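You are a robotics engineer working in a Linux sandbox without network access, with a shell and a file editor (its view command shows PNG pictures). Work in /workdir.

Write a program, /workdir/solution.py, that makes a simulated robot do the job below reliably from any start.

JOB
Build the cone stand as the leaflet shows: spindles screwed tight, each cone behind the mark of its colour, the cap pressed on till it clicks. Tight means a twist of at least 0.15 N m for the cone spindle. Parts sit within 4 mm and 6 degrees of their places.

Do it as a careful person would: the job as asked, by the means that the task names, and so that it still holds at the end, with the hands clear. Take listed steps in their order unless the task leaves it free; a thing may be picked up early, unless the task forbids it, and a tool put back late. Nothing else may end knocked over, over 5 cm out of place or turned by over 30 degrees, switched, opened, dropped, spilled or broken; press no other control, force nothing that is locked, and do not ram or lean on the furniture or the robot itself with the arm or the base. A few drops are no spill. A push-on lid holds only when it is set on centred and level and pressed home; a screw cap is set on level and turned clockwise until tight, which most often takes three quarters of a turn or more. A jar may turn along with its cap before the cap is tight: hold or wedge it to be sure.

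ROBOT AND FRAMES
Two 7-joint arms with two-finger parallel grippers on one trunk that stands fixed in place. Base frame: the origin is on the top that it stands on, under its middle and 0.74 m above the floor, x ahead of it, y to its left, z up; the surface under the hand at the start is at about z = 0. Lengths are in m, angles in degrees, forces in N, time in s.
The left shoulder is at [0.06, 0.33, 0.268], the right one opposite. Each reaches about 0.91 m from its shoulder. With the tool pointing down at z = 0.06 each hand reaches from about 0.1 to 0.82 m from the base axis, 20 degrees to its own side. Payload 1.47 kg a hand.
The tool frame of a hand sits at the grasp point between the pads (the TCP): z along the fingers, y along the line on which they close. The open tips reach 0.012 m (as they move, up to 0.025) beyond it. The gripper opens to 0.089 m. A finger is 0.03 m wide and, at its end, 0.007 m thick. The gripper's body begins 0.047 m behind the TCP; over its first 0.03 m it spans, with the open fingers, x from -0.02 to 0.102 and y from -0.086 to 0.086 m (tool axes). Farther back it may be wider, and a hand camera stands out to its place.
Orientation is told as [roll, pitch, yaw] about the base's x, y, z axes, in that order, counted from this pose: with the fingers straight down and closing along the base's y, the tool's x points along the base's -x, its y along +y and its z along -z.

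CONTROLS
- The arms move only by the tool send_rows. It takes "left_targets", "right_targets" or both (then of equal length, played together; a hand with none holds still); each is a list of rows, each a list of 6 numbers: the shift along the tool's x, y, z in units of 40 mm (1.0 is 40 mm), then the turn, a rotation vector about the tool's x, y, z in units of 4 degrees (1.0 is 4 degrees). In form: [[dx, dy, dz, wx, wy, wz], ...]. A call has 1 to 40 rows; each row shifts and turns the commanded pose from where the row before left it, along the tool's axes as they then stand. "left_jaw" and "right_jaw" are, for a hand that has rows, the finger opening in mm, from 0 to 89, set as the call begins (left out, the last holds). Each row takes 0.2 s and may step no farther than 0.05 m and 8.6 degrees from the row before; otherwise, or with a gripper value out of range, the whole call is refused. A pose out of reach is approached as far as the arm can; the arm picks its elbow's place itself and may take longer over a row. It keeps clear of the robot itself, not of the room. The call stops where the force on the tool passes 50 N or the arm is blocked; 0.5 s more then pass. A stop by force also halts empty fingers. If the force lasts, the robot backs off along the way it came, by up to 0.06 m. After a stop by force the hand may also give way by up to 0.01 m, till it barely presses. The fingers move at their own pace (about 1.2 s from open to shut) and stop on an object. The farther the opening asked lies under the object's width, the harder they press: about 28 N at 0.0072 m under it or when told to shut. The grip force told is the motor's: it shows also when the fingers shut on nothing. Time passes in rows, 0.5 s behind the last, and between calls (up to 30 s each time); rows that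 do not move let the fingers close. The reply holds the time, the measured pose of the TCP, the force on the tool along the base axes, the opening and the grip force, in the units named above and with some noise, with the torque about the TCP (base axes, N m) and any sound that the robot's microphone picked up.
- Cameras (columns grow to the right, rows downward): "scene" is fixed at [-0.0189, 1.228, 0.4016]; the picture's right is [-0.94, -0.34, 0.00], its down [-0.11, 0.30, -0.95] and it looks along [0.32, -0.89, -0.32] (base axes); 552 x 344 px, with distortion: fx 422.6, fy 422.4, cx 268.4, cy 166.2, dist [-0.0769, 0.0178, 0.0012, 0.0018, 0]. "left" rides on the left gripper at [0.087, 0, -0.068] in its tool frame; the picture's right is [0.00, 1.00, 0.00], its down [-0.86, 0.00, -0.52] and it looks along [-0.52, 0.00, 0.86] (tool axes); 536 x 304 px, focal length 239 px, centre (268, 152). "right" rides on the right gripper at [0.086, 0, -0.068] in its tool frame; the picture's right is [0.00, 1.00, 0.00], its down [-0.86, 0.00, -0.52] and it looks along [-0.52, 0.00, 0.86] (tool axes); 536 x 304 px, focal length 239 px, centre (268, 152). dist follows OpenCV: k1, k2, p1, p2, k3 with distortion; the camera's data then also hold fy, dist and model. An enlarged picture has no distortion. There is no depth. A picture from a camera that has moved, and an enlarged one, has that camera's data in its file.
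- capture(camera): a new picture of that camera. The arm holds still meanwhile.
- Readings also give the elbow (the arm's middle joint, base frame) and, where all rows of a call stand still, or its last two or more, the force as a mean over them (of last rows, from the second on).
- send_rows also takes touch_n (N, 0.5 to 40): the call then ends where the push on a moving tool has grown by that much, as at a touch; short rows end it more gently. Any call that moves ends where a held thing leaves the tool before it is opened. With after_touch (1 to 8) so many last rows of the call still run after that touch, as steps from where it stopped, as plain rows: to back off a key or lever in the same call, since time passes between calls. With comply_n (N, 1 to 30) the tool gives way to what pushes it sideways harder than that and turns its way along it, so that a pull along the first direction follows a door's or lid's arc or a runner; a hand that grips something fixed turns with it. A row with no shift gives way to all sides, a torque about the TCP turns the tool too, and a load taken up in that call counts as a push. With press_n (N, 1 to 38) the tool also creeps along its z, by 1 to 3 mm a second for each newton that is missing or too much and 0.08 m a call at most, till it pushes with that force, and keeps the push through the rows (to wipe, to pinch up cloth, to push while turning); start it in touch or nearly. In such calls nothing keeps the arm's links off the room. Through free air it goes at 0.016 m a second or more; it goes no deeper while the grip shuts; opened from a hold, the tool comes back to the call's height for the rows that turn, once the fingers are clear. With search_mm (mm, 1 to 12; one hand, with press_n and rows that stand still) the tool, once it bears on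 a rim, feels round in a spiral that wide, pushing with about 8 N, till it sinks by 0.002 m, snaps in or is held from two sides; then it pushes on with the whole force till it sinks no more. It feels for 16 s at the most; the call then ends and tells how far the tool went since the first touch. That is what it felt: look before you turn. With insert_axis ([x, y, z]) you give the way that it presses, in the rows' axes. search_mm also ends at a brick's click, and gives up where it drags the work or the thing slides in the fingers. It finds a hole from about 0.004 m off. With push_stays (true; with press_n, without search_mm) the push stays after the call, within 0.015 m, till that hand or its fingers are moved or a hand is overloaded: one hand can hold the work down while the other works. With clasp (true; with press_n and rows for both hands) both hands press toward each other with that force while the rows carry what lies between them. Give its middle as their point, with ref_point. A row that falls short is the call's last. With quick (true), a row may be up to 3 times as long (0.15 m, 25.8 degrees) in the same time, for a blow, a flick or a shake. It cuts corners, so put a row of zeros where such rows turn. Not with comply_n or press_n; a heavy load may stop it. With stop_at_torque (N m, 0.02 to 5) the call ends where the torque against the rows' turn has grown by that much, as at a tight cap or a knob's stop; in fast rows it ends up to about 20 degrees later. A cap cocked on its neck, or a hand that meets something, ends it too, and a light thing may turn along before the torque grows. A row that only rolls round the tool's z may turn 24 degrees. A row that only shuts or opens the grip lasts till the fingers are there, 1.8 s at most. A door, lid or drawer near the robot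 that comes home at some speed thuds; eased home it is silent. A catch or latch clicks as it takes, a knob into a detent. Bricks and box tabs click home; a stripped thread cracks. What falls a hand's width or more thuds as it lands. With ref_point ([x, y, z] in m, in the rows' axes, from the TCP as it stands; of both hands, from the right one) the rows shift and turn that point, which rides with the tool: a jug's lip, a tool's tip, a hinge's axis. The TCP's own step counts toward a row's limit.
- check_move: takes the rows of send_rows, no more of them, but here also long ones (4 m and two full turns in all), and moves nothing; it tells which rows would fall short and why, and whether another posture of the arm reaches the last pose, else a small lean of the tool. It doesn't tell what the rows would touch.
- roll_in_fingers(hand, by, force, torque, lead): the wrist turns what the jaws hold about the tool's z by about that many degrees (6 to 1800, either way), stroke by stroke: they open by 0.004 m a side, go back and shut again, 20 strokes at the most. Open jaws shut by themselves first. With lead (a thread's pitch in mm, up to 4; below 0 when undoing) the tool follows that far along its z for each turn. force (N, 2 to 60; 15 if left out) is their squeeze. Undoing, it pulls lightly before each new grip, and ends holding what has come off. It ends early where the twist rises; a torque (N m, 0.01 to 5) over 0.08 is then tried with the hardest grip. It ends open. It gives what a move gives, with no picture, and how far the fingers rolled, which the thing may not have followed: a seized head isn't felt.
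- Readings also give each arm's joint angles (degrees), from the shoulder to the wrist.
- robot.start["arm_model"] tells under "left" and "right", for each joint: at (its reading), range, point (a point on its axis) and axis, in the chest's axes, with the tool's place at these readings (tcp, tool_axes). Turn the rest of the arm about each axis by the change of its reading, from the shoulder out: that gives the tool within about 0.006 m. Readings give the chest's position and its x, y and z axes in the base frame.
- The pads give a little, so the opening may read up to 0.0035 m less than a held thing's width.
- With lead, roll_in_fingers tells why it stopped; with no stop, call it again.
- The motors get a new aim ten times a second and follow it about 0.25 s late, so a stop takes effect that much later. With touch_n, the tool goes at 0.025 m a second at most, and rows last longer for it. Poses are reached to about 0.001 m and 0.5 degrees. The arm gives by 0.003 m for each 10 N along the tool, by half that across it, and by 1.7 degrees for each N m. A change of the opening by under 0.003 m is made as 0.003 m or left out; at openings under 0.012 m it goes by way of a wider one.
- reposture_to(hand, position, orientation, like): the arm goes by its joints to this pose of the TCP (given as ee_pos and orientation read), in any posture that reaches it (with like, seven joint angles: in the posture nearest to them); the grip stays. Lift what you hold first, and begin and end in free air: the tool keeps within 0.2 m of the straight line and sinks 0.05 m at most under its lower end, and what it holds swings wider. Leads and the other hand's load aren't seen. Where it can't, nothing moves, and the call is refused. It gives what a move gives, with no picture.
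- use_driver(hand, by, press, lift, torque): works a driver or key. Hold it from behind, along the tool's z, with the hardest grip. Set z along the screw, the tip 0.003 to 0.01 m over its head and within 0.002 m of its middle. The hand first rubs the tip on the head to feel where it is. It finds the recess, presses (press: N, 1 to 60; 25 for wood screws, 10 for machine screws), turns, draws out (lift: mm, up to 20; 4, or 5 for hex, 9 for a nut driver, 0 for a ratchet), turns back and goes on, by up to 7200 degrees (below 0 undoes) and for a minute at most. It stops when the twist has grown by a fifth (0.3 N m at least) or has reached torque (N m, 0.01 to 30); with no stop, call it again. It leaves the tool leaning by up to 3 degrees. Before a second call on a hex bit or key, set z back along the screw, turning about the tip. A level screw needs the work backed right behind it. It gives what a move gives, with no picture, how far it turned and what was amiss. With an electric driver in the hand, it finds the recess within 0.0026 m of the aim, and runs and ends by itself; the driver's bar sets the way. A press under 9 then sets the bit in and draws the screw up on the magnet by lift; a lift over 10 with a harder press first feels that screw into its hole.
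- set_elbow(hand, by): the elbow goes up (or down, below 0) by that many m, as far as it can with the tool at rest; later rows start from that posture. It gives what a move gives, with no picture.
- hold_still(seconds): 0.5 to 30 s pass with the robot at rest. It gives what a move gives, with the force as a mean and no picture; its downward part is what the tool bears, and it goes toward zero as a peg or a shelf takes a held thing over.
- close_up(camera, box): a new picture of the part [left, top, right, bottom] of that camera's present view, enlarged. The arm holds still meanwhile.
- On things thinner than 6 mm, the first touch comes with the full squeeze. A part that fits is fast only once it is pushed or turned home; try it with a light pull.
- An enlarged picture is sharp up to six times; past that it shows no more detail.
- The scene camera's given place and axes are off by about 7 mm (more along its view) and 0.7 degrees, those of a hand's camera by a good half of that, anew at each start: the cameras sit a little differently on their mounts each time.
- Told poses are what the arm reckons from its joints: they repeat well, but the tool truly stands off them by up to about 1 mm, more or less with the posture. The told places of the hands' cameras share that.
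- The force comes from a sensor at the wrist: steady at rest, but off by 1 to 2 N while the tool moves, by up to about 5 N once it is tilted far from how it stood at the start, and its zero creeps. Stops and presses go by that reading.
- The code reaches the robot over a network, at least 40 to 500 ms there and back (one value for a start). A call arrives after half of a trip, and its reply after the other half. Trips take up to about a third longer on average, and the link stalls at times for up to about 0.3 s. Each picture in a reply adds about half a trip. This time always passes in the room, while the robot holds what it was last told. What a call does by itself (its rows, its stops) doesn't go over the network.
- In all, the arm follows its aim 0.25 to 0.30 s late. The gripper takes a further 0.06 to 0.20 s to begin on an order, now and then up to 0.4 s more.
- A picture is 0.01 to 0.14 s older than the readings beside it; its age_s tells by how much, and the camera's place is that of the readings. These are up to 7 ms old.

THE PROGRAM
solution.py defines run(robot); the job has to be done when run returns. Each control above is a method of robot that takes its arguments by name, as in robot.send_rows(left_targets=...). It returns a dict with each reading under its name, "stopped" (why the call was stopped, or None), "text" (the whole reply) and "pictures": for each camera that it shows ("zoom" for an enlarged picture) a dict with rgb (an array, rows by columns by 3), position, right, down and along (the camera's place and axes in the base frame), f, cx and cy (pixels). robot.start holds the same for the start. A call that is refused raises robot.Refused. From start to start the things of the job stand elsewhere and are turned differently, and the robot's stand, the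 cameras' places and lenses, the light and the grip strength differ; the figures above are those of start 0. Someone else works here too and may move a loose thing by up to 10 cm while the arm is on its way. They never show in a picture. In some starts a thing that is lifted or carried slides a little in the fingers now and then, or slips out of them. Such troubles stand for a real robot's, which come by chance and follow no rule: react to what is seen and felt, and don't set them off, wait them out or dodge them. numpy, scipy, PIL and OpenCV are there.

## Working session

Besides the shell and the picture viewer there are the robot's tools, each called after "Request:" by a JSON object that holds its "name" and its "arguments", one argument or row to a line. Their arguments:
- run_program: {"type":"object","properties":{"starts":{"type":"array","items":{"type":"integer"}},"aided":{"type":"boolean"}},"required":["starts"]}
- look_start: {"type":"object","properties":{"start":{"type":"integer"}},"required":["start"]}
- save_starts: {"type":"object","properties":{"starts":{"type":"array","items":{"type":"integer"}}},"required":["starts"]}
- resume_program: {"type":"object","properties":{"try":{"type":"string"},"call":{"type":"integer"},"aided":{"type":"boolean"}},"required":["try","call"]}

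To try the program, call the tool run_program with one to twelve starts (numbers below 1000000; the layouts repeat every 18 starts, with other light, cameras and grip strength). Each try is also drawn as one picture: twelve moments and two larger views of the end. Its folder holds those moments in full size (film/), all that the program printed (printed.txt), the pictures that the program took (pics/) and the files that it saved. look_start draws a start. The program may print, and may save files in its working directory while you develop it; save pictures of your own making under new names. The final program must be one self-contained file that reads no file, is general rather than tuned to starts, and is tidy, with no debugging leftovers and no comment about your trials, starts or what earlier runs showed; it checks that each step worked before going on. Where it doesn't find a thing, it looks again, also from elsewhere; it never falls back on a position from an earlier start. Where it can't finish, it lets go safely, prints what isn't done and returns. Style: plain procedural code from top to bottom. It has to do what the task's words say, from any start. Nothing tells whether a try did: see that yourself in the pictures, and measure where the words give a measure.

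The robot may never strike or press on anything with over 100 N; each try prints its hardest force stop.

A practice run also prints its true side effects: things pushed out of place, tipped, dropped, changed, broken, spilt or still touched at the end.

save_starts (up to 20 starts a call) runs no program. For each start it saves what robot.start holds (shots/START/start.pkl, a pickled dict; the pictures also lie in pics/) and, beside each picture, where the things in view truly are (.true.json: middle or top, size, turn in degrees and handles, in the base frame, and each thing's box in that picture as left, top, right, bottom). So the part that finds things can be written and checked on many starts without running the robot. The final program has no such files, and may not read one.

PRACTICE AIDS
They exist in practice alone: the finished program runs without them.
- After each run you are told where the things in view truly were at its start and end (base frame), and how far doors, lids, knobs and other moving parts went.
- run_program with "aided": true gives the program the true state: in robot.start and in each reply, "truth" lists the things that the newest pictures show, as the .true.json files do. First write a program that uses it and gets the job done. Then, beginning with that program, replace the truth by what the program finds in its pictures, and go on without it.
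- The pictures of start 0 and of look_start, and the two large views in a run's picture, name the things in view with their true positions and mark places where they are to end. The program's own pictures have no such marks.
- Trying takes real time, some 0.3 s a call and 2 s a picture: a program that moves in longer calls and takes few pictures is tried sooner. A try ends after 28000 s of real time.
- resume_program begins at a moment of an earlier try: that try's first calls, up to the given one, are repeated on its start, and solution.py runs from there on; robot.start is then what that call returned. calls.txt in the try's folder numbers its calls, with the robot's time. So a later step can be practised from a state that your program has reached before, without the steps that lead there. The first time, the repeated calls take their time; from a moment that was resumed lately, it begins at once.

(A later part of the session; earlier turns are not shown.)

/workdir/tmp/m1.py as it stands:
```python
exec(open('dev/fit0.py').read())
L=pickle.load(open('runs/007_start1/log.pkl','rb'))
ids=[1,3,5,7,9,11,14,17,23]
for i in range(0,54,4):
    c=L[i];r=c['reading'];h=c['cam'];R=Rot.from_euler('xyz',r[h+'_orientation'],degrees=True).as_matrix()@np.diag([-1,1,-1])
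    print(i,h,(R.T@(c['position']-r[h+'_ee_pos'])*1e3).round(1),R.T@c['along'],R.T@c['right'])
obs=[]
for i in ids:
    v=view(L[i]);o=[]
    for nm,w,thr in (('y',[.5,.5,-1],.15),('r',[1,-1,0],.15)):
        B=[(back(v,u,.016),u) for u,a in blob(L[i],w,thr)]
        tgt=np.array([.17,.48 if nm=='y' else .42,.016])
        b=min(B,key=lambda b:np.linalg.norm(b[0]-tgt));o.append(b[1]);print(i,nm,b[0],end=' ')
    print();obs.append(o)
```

```bash
cd /workdir; cat dev/fit0.py; ls dev tmp runs; cat tmp/showlog.py tmp/tile.py; python3 -c "
import json
d=json.load(open('shots/1/pics/000_scene.true.json'));print(json.dumps(d)[:6000])"
```

```text
import numpy as np, cv2, pickle
from scipy.spatial.transform import Rotation as Rot
from scipy.spatial import ConvexHull
from scipy.optimize import least_squares
np.set_printoptions(precision=4,suppress=True,linewidth=200)
def view(c,fix=np.zeros(6)):
    A=np.array([c['right'],c['down'],c['along']],float);U,_,V=np.linalg.svd(A);A=U@V
    return dict(C=c['position']+fix[:3]@A,A=Rot.from_rotvec(fix[3:]).as_matrix()@A,f=c['f'],c=np.array([c['cx'],c['cy']])-.5,rgb=c['rgb'])
def proj(v,X):
    D=(np.asarray(X)-v['C'])@v['A'].T
    return v['c']+v['f']*D[...,:2]/D[...,2:]
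def back(v,uv,z):
    d=np.concatenate([(np.asarray(uv,float)-v['c'])/v['f'],np.ones(np.shape(uv)[:-1]+(1,))],-1)@v['A']
    return v['C']+d*((z-v['C'][2])/d[...,2:])
def box(x,y,z0,z1,cx=0,cy=0): return np.array([[cx+a*x/2,cy+b*y/2,z] for a in(-1,1) for b in(-1,1) for z in {0:z0,1:z1}.values()])
def lathe(prof,cx=0,cy=0,n=48):
    a=np.arange(n)*2*np.pi/n
    return np.vstack([np.stack([cx+r*np.cos(a),cy+r*np.sin(a),0*a+z],1) for r,z in prof])
def measure(v,X,w,rng,occl=(),step=5):
    uv=proj(v,X);i=cv2.convexHull(uv.astype(np.float32),returnPoints=False)[:,0];j=np.roll(i,-1)
    e=uv[j]-uv[i];l=np.linalg.norm(e,axis=1);cum=np.r_[0,np.cumsum(l)]
    s=np.linspace(0,cum[-1],int(np.clip(cum[-1]/step,12,150)),endpoint=False)+1e-3
    k=np.minimum(np.searchsorted(cum,s)-1,len(l)-1);t=(s-cum[k])/l[k];i,j=i[k],j[k]
    P=X[i]*(1-t[:,None])+X[j]*t[:,None];p=proj(v,P);tn=e[k]/l[k,None];n=np.stack([tn[:,1],-tn[:,0]],1)
    n*=np.sign(((p-uv.mean(0))*n).sum(1))[:,None]
    ok=(p>4).all(1)&(p<np.array(v['rgb'].shape[1::-1])-5).all(1)
    for O in occl:
        hl=cv2.convexHull(proj(v,O).astype(np.float32))
        ok&=np.array([cv2.pointPolygonTest(hl,(float(a),float(b)),True)<-2 for a,b in p])
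    R=int(max(3,rng*v['f']/np.linalg.norm(P.mean(0)-v['C'])))
    o=np.arange(-R-1,R+2)
    if 'sm' not in v: v['sm']=cv2.GaussianBlur(v['rgb'].astype(np.float32),(0,0),.8)
    g=(p[:,None]+o[None,:,None]*n[:,None]).astype(np.float32)
    prof=cv2.remap(v['sm'],g[...,0],g[...,1],cv2.INTER_LINEAR,borderMode=cv2.BORDER_REPLICATE)
    d=(prof[:,:-2]-prof[:,2:])/2
    r=np.linalg.norm(d,axis=2)/1.7 if w is None else d@np.array(w,np.float32)
    m=(r[:,1:-1]*np.exp(-.5*(o[2:-2]/R)**2)*((r[:,1:-1]>=r[:,2:])&(r[:,1:-1]>=r[:,:-2]))).argmax(1)+1;a=np.arange(len(m))
    r0,r1,r2=r[a,m-1],r[a,m],r[a,m+1]
    off=o[1:-1][m]+np.clip(.5*(r0-r2)/np.minimum(r0-2*r1+r2,-1e-6),-1,1)
    ok&=(r1>2)&(r1>=r0)&(r1>=r2)
    return i[ok],j[ok],t[ok,None],n[ok],(p+n*off[:,None])[ok]
def fit(x0,sig,views,parts,rngs=(.004,.002,.001,.0007),show=None,quiet=False):
    x=np.array(x0,float);sig=np.array(sig,float)
    for rng in rngs:
        V=views(x);PT=parts(x)
        M=[(a,b,measure(v,X,w,rng,[PT[o][0] for o in oc])) for a,v in enumerate(V) for b,(X,w,oc) in enumerate(PT) if not isinstance(w,str)]
        def res(y,split=False):
            xx=x0+y*sig;V=views(xx);PT=parts(xx);r=[]
            for a,b,(i,j,t,n,p) in M:
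                P=PT[b][0][i]*(1-t)+PT[b][0][j]*t
                r.append(((proj(V[a],P)-p)*n).sum(1)*np.linalg.norm(P-V[a]['C'],axis=1)/V[a]['f']/(rng/5))
            return r if split else np.r_[np.concatenate(r),y*.3]
        s=least_squares(res,(x-x0)/sig,loss='cauchy',max_nfev=12);x=x0+s.x*sig
    r=res(s.x,True)
    if not quiet: print('resid mm per view',np.array([np.median(np.abs(np.concatenate([q for q,m in zip(r,M) if m[0]==a]+[[0]])))*rng/5*1e3 for a in range(len(V))]).round(2))
    if show is not None:
        V=views(x);PT=parts(x);ims=[]
        for a in show:
            im=V[a]['rgb'].copy()
            for X,w,oc in PT: cv2.polylines(im,[(cv2.convexHull(proj(V[a],X).astype(np.float32))*16).astype(np.int32)],True,(255,0,255),1,cv2.LINE_AA,4)
            ims.append(cv2.resize(im,(536,304)))
        while len(ims)%3: ims.append(0*ims[0])
        cv2.imwrite('tmp/a.png',np.vstack([np.hstack(ims[k:k+3]) for k in range(0,len(ims),3)])[:,:,::-1])
    return x
def place(X,x,y,yaw,z=0): return X@Rot.from_rotvec([0,0,yaw]).as_matrix().T+[x,y,z]
def blob(c,w,thr):
    im=c['rgb'].astype(np.float32);m=((im@np.array(w,np.float32))/(im.sum(2)+20)>thr).astype(np.uint8)
    n,l,st,ce=cv2.connectedComponentsWithStats(m)
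    return [(ce[k],st[k,4]) for k in range(1,n) if st[k,4]>30]
def fromtcp(c):
    r=c['reading'];h=c['cam'];R=Rot.from_euler('xyz',r[h+'_orientation'],degrees=True).as_matrix()@np.diag([-1,1,-1]);a=np.radians(31.15)
    return dict(c,position=r[h+'_ee_pos']+R@[.0866,0,-.0683],right=R[:,1],down=R@[-np.cos(a),0,-np.sin(a)],along=R@[-np.sin(a),0,np.cos(a)])
dev:
e1.py
e2.py
e3.py
fit0.py
lib0.py
lib1.py

runs:
002_start10
003_start10
004_start0
005_start0
006_start1
007_start1
008_start1

tmp:
a.png
b.png
g1.py
k0.py
k1.py
k2.py
m0.png
m1.png
m1.py
m2.py
m3.py
m4.py
mont.py
showlog.py
tile.py
import sys,pickle,cv2,numpy as np
L=pickle.load(open(sys.argv[1]+'/log.pkl','rb'))
idx=eval(sys.argv[2]); n=int(sys.argv[3]) if len(sys.argv)>3 else 3
idx=[i for i in idx if i<len(L)]
M=np.zeros((304*((len(idx)+n-1)//n),536*n,3),np.uint8)
for k,i in enumerate(idx):
    im=cv2.resize(L[i]['rgb'],(536,304))[:,:,::-1].copy();cv2.putText(im,f"{i} {L[i]['tag']}",(3,16),0,.55,(255,0,255),1)
    M[k//n*304:k//n*304+304,k%n*536:k%n*536+536]=im
cv2.imwrite('tmp/a.png',M);print(len(L))
import sys, cv2, numpy as np
out=sys.argv[1]; n=int(sys.argv[2]); fs=sys.argv[3:]
ims=[cv2.imread(f) for f in fs]
H=max(i.shape[0] for i in ims); W=max(i.shape[1] for i in ims)
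rows=(len(ims)+n-1)//n
M=np.zeros((rows*H,n*W,3),np.uint8)
for k,(i,f) in enumerate(zip(ims,fs)):
    i=i.copy(); cv2.putText(i,f.split('/')[-1][:-4],(3,14),0,0.45,(255,0,255),1)
    M[k//n*H:k//n*H+i.shape[0],k%n*W:k%n*W+i.shape[1]]=i
cv2.imwrite(out,M)
{"time_s": 0.0, "things": [{"name": "cone dish", "centre": [0.12, 0.804, 0.007], "size": [0.115, 0.115, 0.014], "yaw": -10.0, "tilt": 0, "foot_top_z": [0.0, 0.014], "box": [203, 238, 249, 267]}, {"name": "thread cone", "centre": [0.363, 0.428, 0.084], "size": [0.094, 0.094, 0.168], "yaw": 1.0, "tilt": 0, "foot_top_z": [0.0, 0.168], "box": [257, 131, 284, 186]}, {"name": "cone dish", "centre": [0.325, 0.795, 0.007], "size": [0.115, 0.115, 0.014], "yaw": 176.0, "tilt": 0, "foot_top_z": [0.0, 0.014], "box": [166, 209, 206, 231]}, {"name": "thread cone", "centre": [0.388, 0.586, 0.084], "size": [0.094, 0.094, 0.168], "yaw": 14.0, "tilt": 0, "foot_top_z": [0.0, 0.168], "box": [215, 140, 243, 198]}, {"name": "lower pole", "centre": [0.385, 0.325, 0.087], "size": [0.016, 0.016, 0.15], "yaw": -90.0, "tilt": 0, "foot_top_z": [0.012, 0.162], "box": [285, 127, 291, 163]}, {"name": "upper pole", "centre": [0.385, 0.235, 0.094], "size": [0.024, 0.024, 0.164], "yaw": -90.0, "tilt": 0, "foot_top_z": [0.012, 0.176], "box": [300, 118, 310, 158]}, {"name": "thread guide bar", "centre": [0.376, 0.093, 0.008], "size": [0.189, 0.024, 0.016], "yaw": 3.0, "tilt": 0, "foot_top_z": [0.0, 0.016], "box": [329, 149, 347, 160]}, {"name": "cone spindle", "centre": [0.27, 0.245, 0.048], "size": [0.024, 0.024, 0.095], "yaw": 20.0, "tilt": 0, "foot_top_z": [0.0, 0.095], "box": [327, 151, 330, 175]}, {"name": "cone spindle", "centre": [0.33, 0.259, 0.01], "size": [0.024, 0.024, 0.095], "yaw": -102.0, "tilt": 94, "foot_top_z": [-0.005, 0.025], "box": [299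, 164, 311, 172]}, {"name": "base foam", "centre": [0.29, -0.095, 0.012], "size": [0.256, 0.056, 0.024], "yaw": 0.0, "tilt": 0, "foot_top_z": [0.0, 0.024], "box": [348, 134, 409, 159]}, {"name": "latex layer", "centre": [0.29, -0.183, 0.012], "size": [0.256, 0.056, 0.024], "yaw": 0.0, "tilt": 0, "foot_top_z": [0.0, 0.024], "box": [382, 134, 416, 153]}, {"name": "pocket spring", "centre": [0.355, -0.274, 0.05], "size": [0.051, 0.051, 0.1], "yaw": 70.0, "tilt": 0, "foot_top_z": [0.0, 0.1], "box": [384, 111, 396, 135]}, {"name": "cone stand base", "centre": [0.225, 0.45, 0.026], "size": [0.3, 0.136, 0.052], "yaw": -90.0, "tilt": 0, "foot_top_z": [0.0, 0.052], "box": [245, 172, 341, 220]}, {"name": "leaflet", "centre": [0.591, 0.408, 0.133], "size": [0.42, 0.193, 0.265], "yaw": -93.0, "tilt": 0, "foot_top_z": [0.0, 0.265], "box": [172, 80, 292, 183]}]}
```

```bash
cd /workdir; python3 - <<'E'
import pickle
L=pickle.load(open('runs/007_start1/log.pkl','rb'))
print([(i,c['tag']) for i,c in enumerate(L)])
E
python3 tmp/showlog.py runs/007_start1 "range(0,12)"; ls start0/pics runs/007_start1 runs/00[2-8]*/pics | head -30
```

```text
[(0, 'base'), (1, 'base'), (2, 'base'), (3, 'base'), (4, 'base'), (5, 'base'), (6, 'base'), (7, 'base'), (8, 'base'), (9, 'base'), (10, 'base'), (11, 'base'), (12, 'socket'), (13, 'base'), (14, 'base'), (15, 'socket'), (16, 'base'), (17, 'base'), (18, 'socket'), (19, 'base'), (20, 'base'), (21, 'socket'), (22, 'base'), (23, 'base'), (24, 'socket'), (25, 'dish'), (26, 'dishhub'), (27, 'dish'), (28, 'dishhub'), (29, 'dish'), (30, 'dishhub'), (31, 'cone'), (32, 'conetop'), (33, 'cone'), (34, 'conetop'), (35, 'conefoot'), (36, 'lower'), (37, 'poles'), (38, 'upper'), (39, 'poles'), (40, 'over'), (41, 'spindle'), (42, 'bar'), (43, 'bar'), (44, 'barhub'),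 (45, 'bar'), (46, 'barhub'), (47, 'side'), (48, 'upper'), (49, 'upper'), (50, 'upper'), (51, 'spindle'), (52, 'spindle'), (53, 'base')]
54
runs/002_start10/pics:
000_left.json
000_left.png
000_right.json
000_right.png
000_scene.json
000_scene.png
002_zoom.json
002_zoom.png
003_zoom.json
003_zoom.png
004_zoom.json
004_zoom.png
005_zoom.json
005_zoom.png
006_zoom.json
006_zoom.png
007_zoom.json
007_zoom.png
008_zoom.json
008_zoom.png
009_zoom.json
009_zoom.png
010_zoom.json
010_zoom.png
011_zoom.json
011_zoom.png
012_zoom.json
012_zoom.png
013_zoom.json
```

View /workdir/tmp/a.png

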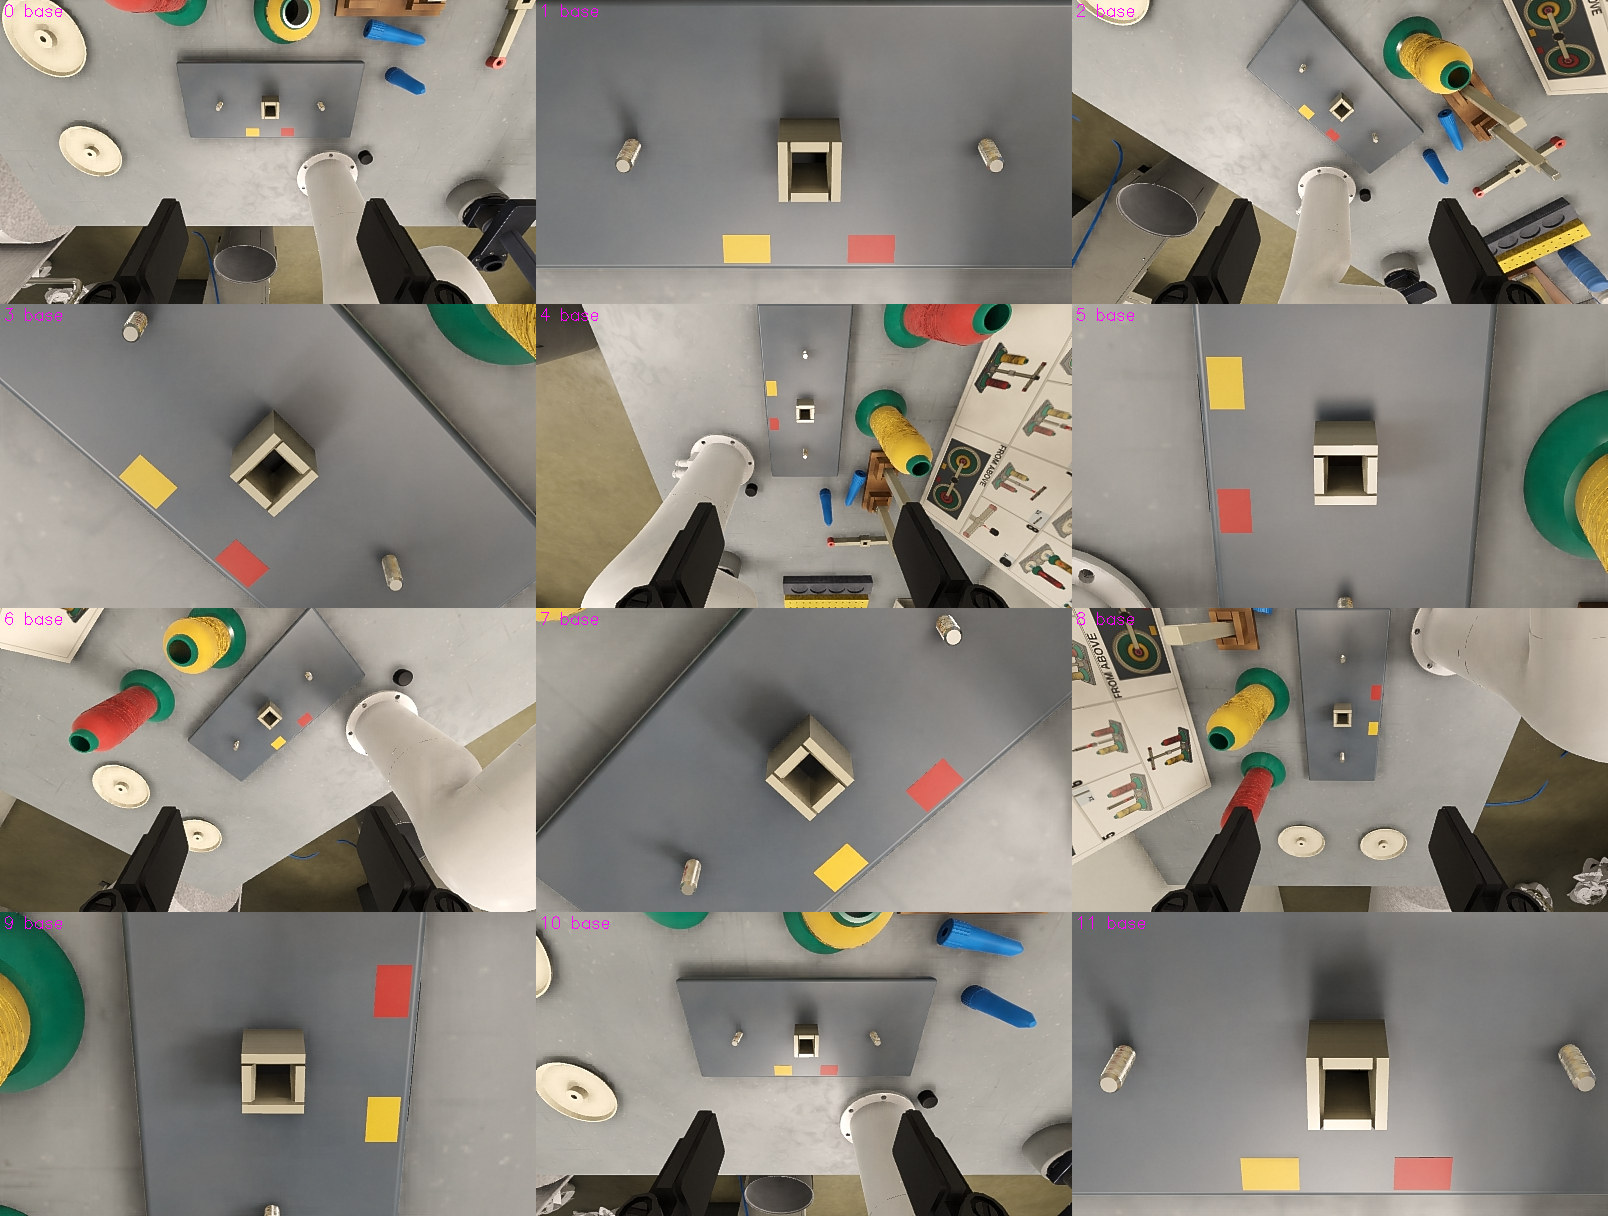

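View /workdir/start0/pics/000_scene.png

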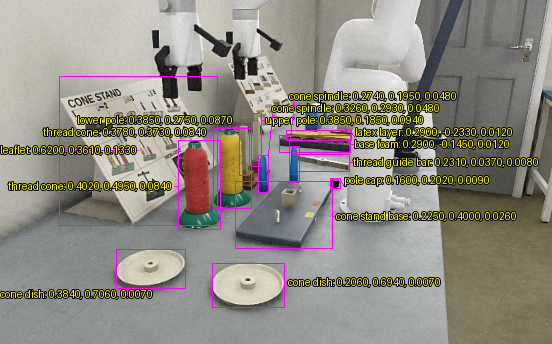

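```bash
cd /workdir; python3 tmp/showlog.py runs/007_start1 "[25,26,31,32,35,36,37,38,39,40,41,42,44,47,48,51,52,53]"
```

```text
54
```

View /workdir/tmp/a.png

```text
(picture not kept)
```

```bash
cd /workdir; python3 - <<'E'
import json,glob,pickle
for s in range(18):
    T={}
    for f in glob.glob(f'shots/{s}/pics/*.true.json'):
        for t in json.load(open(f))['things']:
            T[(t['name'],tuple(t['centre']))]=t
    short={'cone dish':'D','thread cone':'C','lower pole':'L','upper pole':'U','thread guide bar':'BAR','cone spindle':'S','cone stand base':'B','leaflet':'LF','pole cap':'CAP'}
    print(s,' '.join(f"{short[k[0]]}({k[1][0]:.3f},{k[1][1]:.3f}{',y%d'%t['yaw'] if short[k[0]] in('B','BAR','LF') or t['tilt']>5 else ''}{',t%d'%t['tilt'] if t['tilt']>5 else ''})" for k,t in sorted(T.items()) if k[0] in short))
E
```

```text
0 D(0.206,0.694) D(0.384,0.706) S(0.274,0.195) S(0.326,0.293) B(0.225,0.400,y-90) LF(0.620,0.361,y-89) L(0.385,0.275) CAP(0.160,0.202) C(0.378,0.373) C(0.402,0.495) BAR(0.231,0.037,y-13) U(0.385,0.185)
1 D(0.120,0.804) D(0.325,0.795) S(0.270,0.245) S(0.330,0.259,y-102,t94) B(0.225,0.450,y-90) LF(0.591,0.408,y-93) L(0.385,0.325) C(0.363,0.428) C(0.388,0.586) BAR(0.376,0.093,y3) U(0.385,0.235)
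2 D(0.201,0.721) D(0.395,0.803) S(0.235,0.254) S(0.281,0.253) B(0.225,0.450,y-90) L(0.385,0.325) C(0.367,0.621) C(0.403,0.454) BAR(0.297,0.119,y5) U(0.385,0.235)
3 D(0.015,0.574) D(0.283,0.777) S(0.199,0.198) S(0.314,0.221,y-95,t94) B(0.225,0.450,y-90) LF(0.599,0.476,y-81) L(0.385,0.325) CAP(0.235,0.247) C(0.369,0.407) C(0.381,0.547) BAR(0.244,0.079,y134) U(0.385,0.235)
4 D(0.216,0.791) D(0.384,0.720) S(0.254,0.219) S(0.323,0.267) B(0.225,0.450,y-90) LF(0.587,0.448,y-93) L(0.385,0.325) CAP(0.185,0.227) C(0.385,0.415) C(0.402,0.562) BAR(0.305,0.039,y-37) U(0.385,0.235)
5 D(0.220,0.649) D(0.384,0.732) S(0.267,0.187) S(0.337,0.203,y-80,t94) B(0.225,0.400,y-90) LF(0.599,0.371,y-99) L(0.385,0.275) C(0.359,0.376) C(0.377,0.525) BAR(0.239,0.030,y-126) U(0.385,0.185)
6 D(0.110,0.703) D(0.347,0.737) S(0.248,0.243,y-87,t94) S(0.322,0.243) B(0.225,0.450,y-90) LF(0.607,0.425,y-85) L(0.385,0.325) CAP(0.190,0.264) C(0.400,0.445) C(0.417,0.579) BAR(0.210,0.086,y-124) U(0.385,0.235)
7 D(0.167,0.726) D(0.351,0.765) S(0.242,0.254,y-150,t94) S(0.303,0.247) B(0.225,0.450,y-90) L(0.385,0.325) CAP(0.117,0.251) C(0.378,0.567) C(0.387,0.422) BAR(0.288,0.095,y35) U(0.385,0.235)
8 D(0.155,0.216) D(0.399,0.136) S(0.205,-0.414) S(0.254,-0.362,y149,t94) B(0.225,-0.150,y-90) LF(0.603,-0.120,y-95) L(0.385,-0.275) CAP(0.109,-0.258) C(0.407,-0.180) C(0.407,-0.040) BAR(0.186,-0.532,y34) U(0.385,-0.365)
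9 D(0.208,0.749) D(0.409,0.737) S(0.135,0.183) S(0.277,0.175,y169,t94) B(0.225,0.400,y-90) LF(0.604,0.403,y-93) L(0.385,0.275) CAP(0.198,0.157) C(0.359,0.389) C(0.418,0.532) BAR(0.140,0.026,y51) U(0.385,0.185)
10 D(0.090,0.084) D(0.219,0.199) S(0.423,-0.273,y-102,t94) S(0.495,-0.251,y-41,t94) B(0.265,-0.159,y-45) LF(0.549,0.066,y-48) L(0.467,-0.134) CAP(0.288,-0.386) C(0.301,0.030) C(0.393,-0.065) BAR(0.596,-0.335,y55) U(0.530,-0.198)
11 D(0.090,0.726) D(0.388,0.767) S(0.201,0.116,y-161,t94) S(0.235,0.210) B(0.225,0.400,y-90) LF(0.586,0.389,y-91) L(0.385,0.275) CAP(0.147,0.213) C(0.365,0.380) C(0.389,0.560) BAR(0.442,0.149,y84) U(0.385,0.185)
12 D(0.146,0.704) D(0.436,0.805) S(0.254,0.235,y145,t94) S(0.332,0.240,y99,t94) B(0.225,0.450,y-90) LF(0.607,0.482,y-96) L(0.385,0.325) CAP(0.149,0.218) C(0.382,0.453) C(0.395,0.596) BAR(0.362,0.122,y17) U(0.385,0.235)
13 D(0.061,0.763) D(0.300,0.800) S(0.247,0.210,y83,t94) S(0.343,0.250,y-88,t94) B(0.225,0.450,y-90) LF(0.613,0.417,y-95) L(0.385,0.325) CAP(0.292,0.234) C(0.400,0.567) C(0.416,0.425) BAR(0.159,0.088,y-88) U(0.385,0.235)
14 D(0.207,0.676) D(0.415,0.738) S(0.228,0.207) S(0.297,0.171) B(0.225,0.400,y-90) LF(0.618,0.387,y-92) L(0.385,0.275) CAP(0.080,0.227) C(0.412,0.376) C(0.414,0.506) BAR(0.220,0.090,y11) U(0.385,0.185)
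15 D(0.109,0.684) D(0.393,0.767) S(0.231,0.250,y-151,t94) S(0.329,0.204) B(0.225,0.450,y-90) LF(0.575,0.406,y-84) L(0.385,0.325) CAP(0.194,0.192) C(0.375,0.414) C(0.375,0.560) BAR(0.247,0.142,y-176) U(0.385,0.235)
16 D(0.163,0.726) D(0.388,0.741) S(0.248,0.258,y-23,t93) S(0.321,0.259,y54,t94) B(0.225,0.450,y-90) LF(0.586,0.442,y-95) L(0.385,0.325) CAP(0.176,0.216) C(0.382,0.568) C(0.383,0.429) BAR(0.399,0.143,y146) U(0.385,0.235)
17 D(0.100,0.729) D(0.380,0.666) S(0.226,0.203) S(0.309,0.178,y-129,t94) B(0.225,0.400,y-90) LF(0.610,0.360,y-89) L(0.385,0.275) CAP(0.082,0.230) C(0.364,0.370) C(0.403,0.509) BAR(0.042,0.159,y-9) U(0.385,0.185)
```

```bash
cd /workdir; python3 - <<'E'
import pickle
for s in range(18):
    d=pickle.load(open(f'shots/{s}/start.pkl','rb'))
    print(s,[(k,c['rgb'].shape[:2],round(c['f'],1),c['cx'],c['cy'],'dist' in c) for k,c in d['pictures'].items() if k!='scene'],d['left_ee_pos'],d['right_ee_pos'],d['arm_model']['left']['point'][0],d['chest position'])
print(d.keys())
E
grep -h "parts\b.*=\|def parts" -A3 tmp/m1.py | cut -c1-400 | head -12; python3 tmp/tile.py tmp/a.png 3 shots/{0,2,3,5,8,9,11,13,16}/pics/000_left.png
```

```text
0 [('right', (304, 536), 239.3, 268.0, 152.0, False), ('left', (304, 536), 239.3, 268.0, 152.0, False)] [0.4367, 0.469, 0.2805] [0.4564, 0.0761, 0.269] [0.06, 0.33, 0.0] [0.0003, -0.0, 0.268]
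1 [('right', (304, 536), 239.3, 268.0, 152.0, False), ('left', (304, 536), 239.3, 268.0, 152.0, False)] [0.1865, 0.7104, 0.3239] [0.4885, 0.0402, 0.2684] [0.06, 0.33, 0.0] [-0.0, 0.0, 0.268]
2 [('right', (304, 536), 239.3, 268.0, 152.0, False), ('left', (304, 536), 239.3, 268.0, 152.0, False)] [0.1862, 0.7104, 0.3251] [0.4611, 0.0408, 0.2622] [0.06, 0.33, 0.0] [-0.0, 0.0001, 0.268]
3 [('right', (304, 536), 239.3, 268.0, 152.0, False), ('left', (304, 536), 239.3, 268.0, 152.0, False)] [0.4174, 0.5131, 0.301] [0.4623, 0.0261, 0.3305] [0.06, 0.33, 0.0] [0.0001, 0.0001, 0.2682]
4 [('right', (304, 536), 239.3, 268.0, 152.0, False), ('left', (304, 536), 239.3, 268.0, 152.0, False)] [0.3334, 0.5021, 0.3569] [0.4621, 0.0278, 0.2639] [0.06, 0.33, 0.0] [0.0001, -0.0, 0.2682]
5 [('right', (304, 536), 239.3, 268.0, 152.0, False), ('left', (304, 536), 239.3, 268.0, 152.0, False)] [0.3736, 0.5357, 0.3572] [0.3847, 0.071, 0.3368] [0.06, 0.33, 0.0] [-0.0001, -0.0, 0.268]
6 [('right', (304, 536), 239.3, 268.0, 152.0, False), ('left', (304, 536), 239.3, 268.0, 152.0, False)] [0.3549, 0.5336, 0.3335] [0.3912, 0.0263, 0.3545] [0.06, 0.33, 0.0] [-0.0, 0.0, 0.2679]
7 [('right', (304, 536), 239.3, 268.0, 152.0, False), ('left', (304, 536), 239.3, 268.0, 152.0, False)] [0.1863, 0.7099, 0.2607] [0.3901, 0.0332, 0.3291] [0.06, 0.33, 0.0] [-0.0002, -0.0003, 0.2681]
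8 [('right', (304, 536), 239.3, 268.0, 152.0, False), ('left', (304, 536), 239.3, 268.0, 152.0, False)] [0.3877, -0.0542, 0.3294] [0.069, -0.7303, 0.2715] [0.06, 0.33, 0.0] [0.0002, -0.0, 0.268]
9 [('right', (304, 536), 239.3, 268.0, 152.0, False), ('left', (304, 536), 239.3, 268.0, 152.0, False)] [0.4039, 0.4973, 0.3008] [0.4573, 0.0698, 0.2686] [0.06, 0.33, 0.0] [-0.0001, -0.0, 0.2681]
10 [('right', (304, 536), 239.3, 268.0, 152.0, False), ('left', (304, 536), 239.3, 268.0, 152.0, False)] [0.3884, 0.0454, 0.3295] [0.4383, -0.3672, 0.2792] [0.06, 0.33, 0.0] [-0.0, -0.0001, 0.268]
11 [('right', (304, 536), 239.3, 268.0, 152.0, False), ('left', (304, 536), 239.3, 268.0, 152.0, False)] [0.3725, 0.5179, 0.3313] [0.463, 0.0112, 0.3503] [0.06, 0.33, 0.0] [0.0, 0.0001, 0.2679]
12 [('right', (304, 536), 239.3, 268.0, 152.0, False), ('left', (304, 536), 239.3, 268.0, 152.0, False)] [0.4, 0.5008, 0.3291] [0.4927, 0.0346, 0.3022] [0.06, 0.33, 0.0] [-0.0001, 0.0001, 0.268]
13 [('right', (304, 536), 239.3, 268.0, 152.0, False), ('left', (304, 536), 239.3, 268.0, 152.0, False)] [0.3594, 0.5031, 0.3574] [0.3841, 0.076, 0.3487] [0.06, 0.33, 0.0] [0.0001, -0.0001, 0.2681]
14 [('right', (304, 536), 239.3, 268.0, 152.0, False), ('left', (304, 536), 239.3, 268.0, 152.0, False)] [0.3453, 0.5071, 0.3533] [0.3842, 0.0768, 0.3009] [0.06, 0.33, 0.0] [0.0001, 0.0001, 0.2679]
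15 [('right', (304, 536), 239.3, 268.0, 152.0, False), ('left', (304, 536), 239.3, 268.0, 152.0, False)] [0.3585, 0.4574, 0.3495] [0.387, 0.0615, 0.3538] [0.06, 0.33, 0.0] [0.0001, 0.0001, 0.2679]
16 [('right', (304, 536), 239.3, 268.0, 152.0, False), ('left', (304, 536), 239.3, 268.0, 152.0, False)] [0.3747, 0.5195, 0.3566] [0.4582, 0.064, 0.2714] [0.06, 0.33, 0.0] [0.0002, -0.0002, 0.268]
17 [('right', (304, 536), 239.3, 268.0, 152.0, False), ('left', (304, 536), 239.3, 268.0, 152.0, False)] [0.3825, 0.4996, 0.3572] [0.4614, 0.0391, 0.2641] [0.06, 0.33, 0.0] [-0.0002, -0.0001, 0.268]
dict_keys(['stopped', 'text', 'time_s', 'left_ee_pos', 'left_orientation', 'left_contact_force', 'left_moment', 'left_finger_gap', 'left_finger_force', 'left_joint angles', 'left_elbow', 'right_ee_pos', 'right_orientation', 'right_contact_force', 'right_moment', 'right_finger_gap', 'right_finger_force', 'right_joint angles', 'right_elbow', 'chest position', 'chest axes', 'pictures', 'arm_model'])
```

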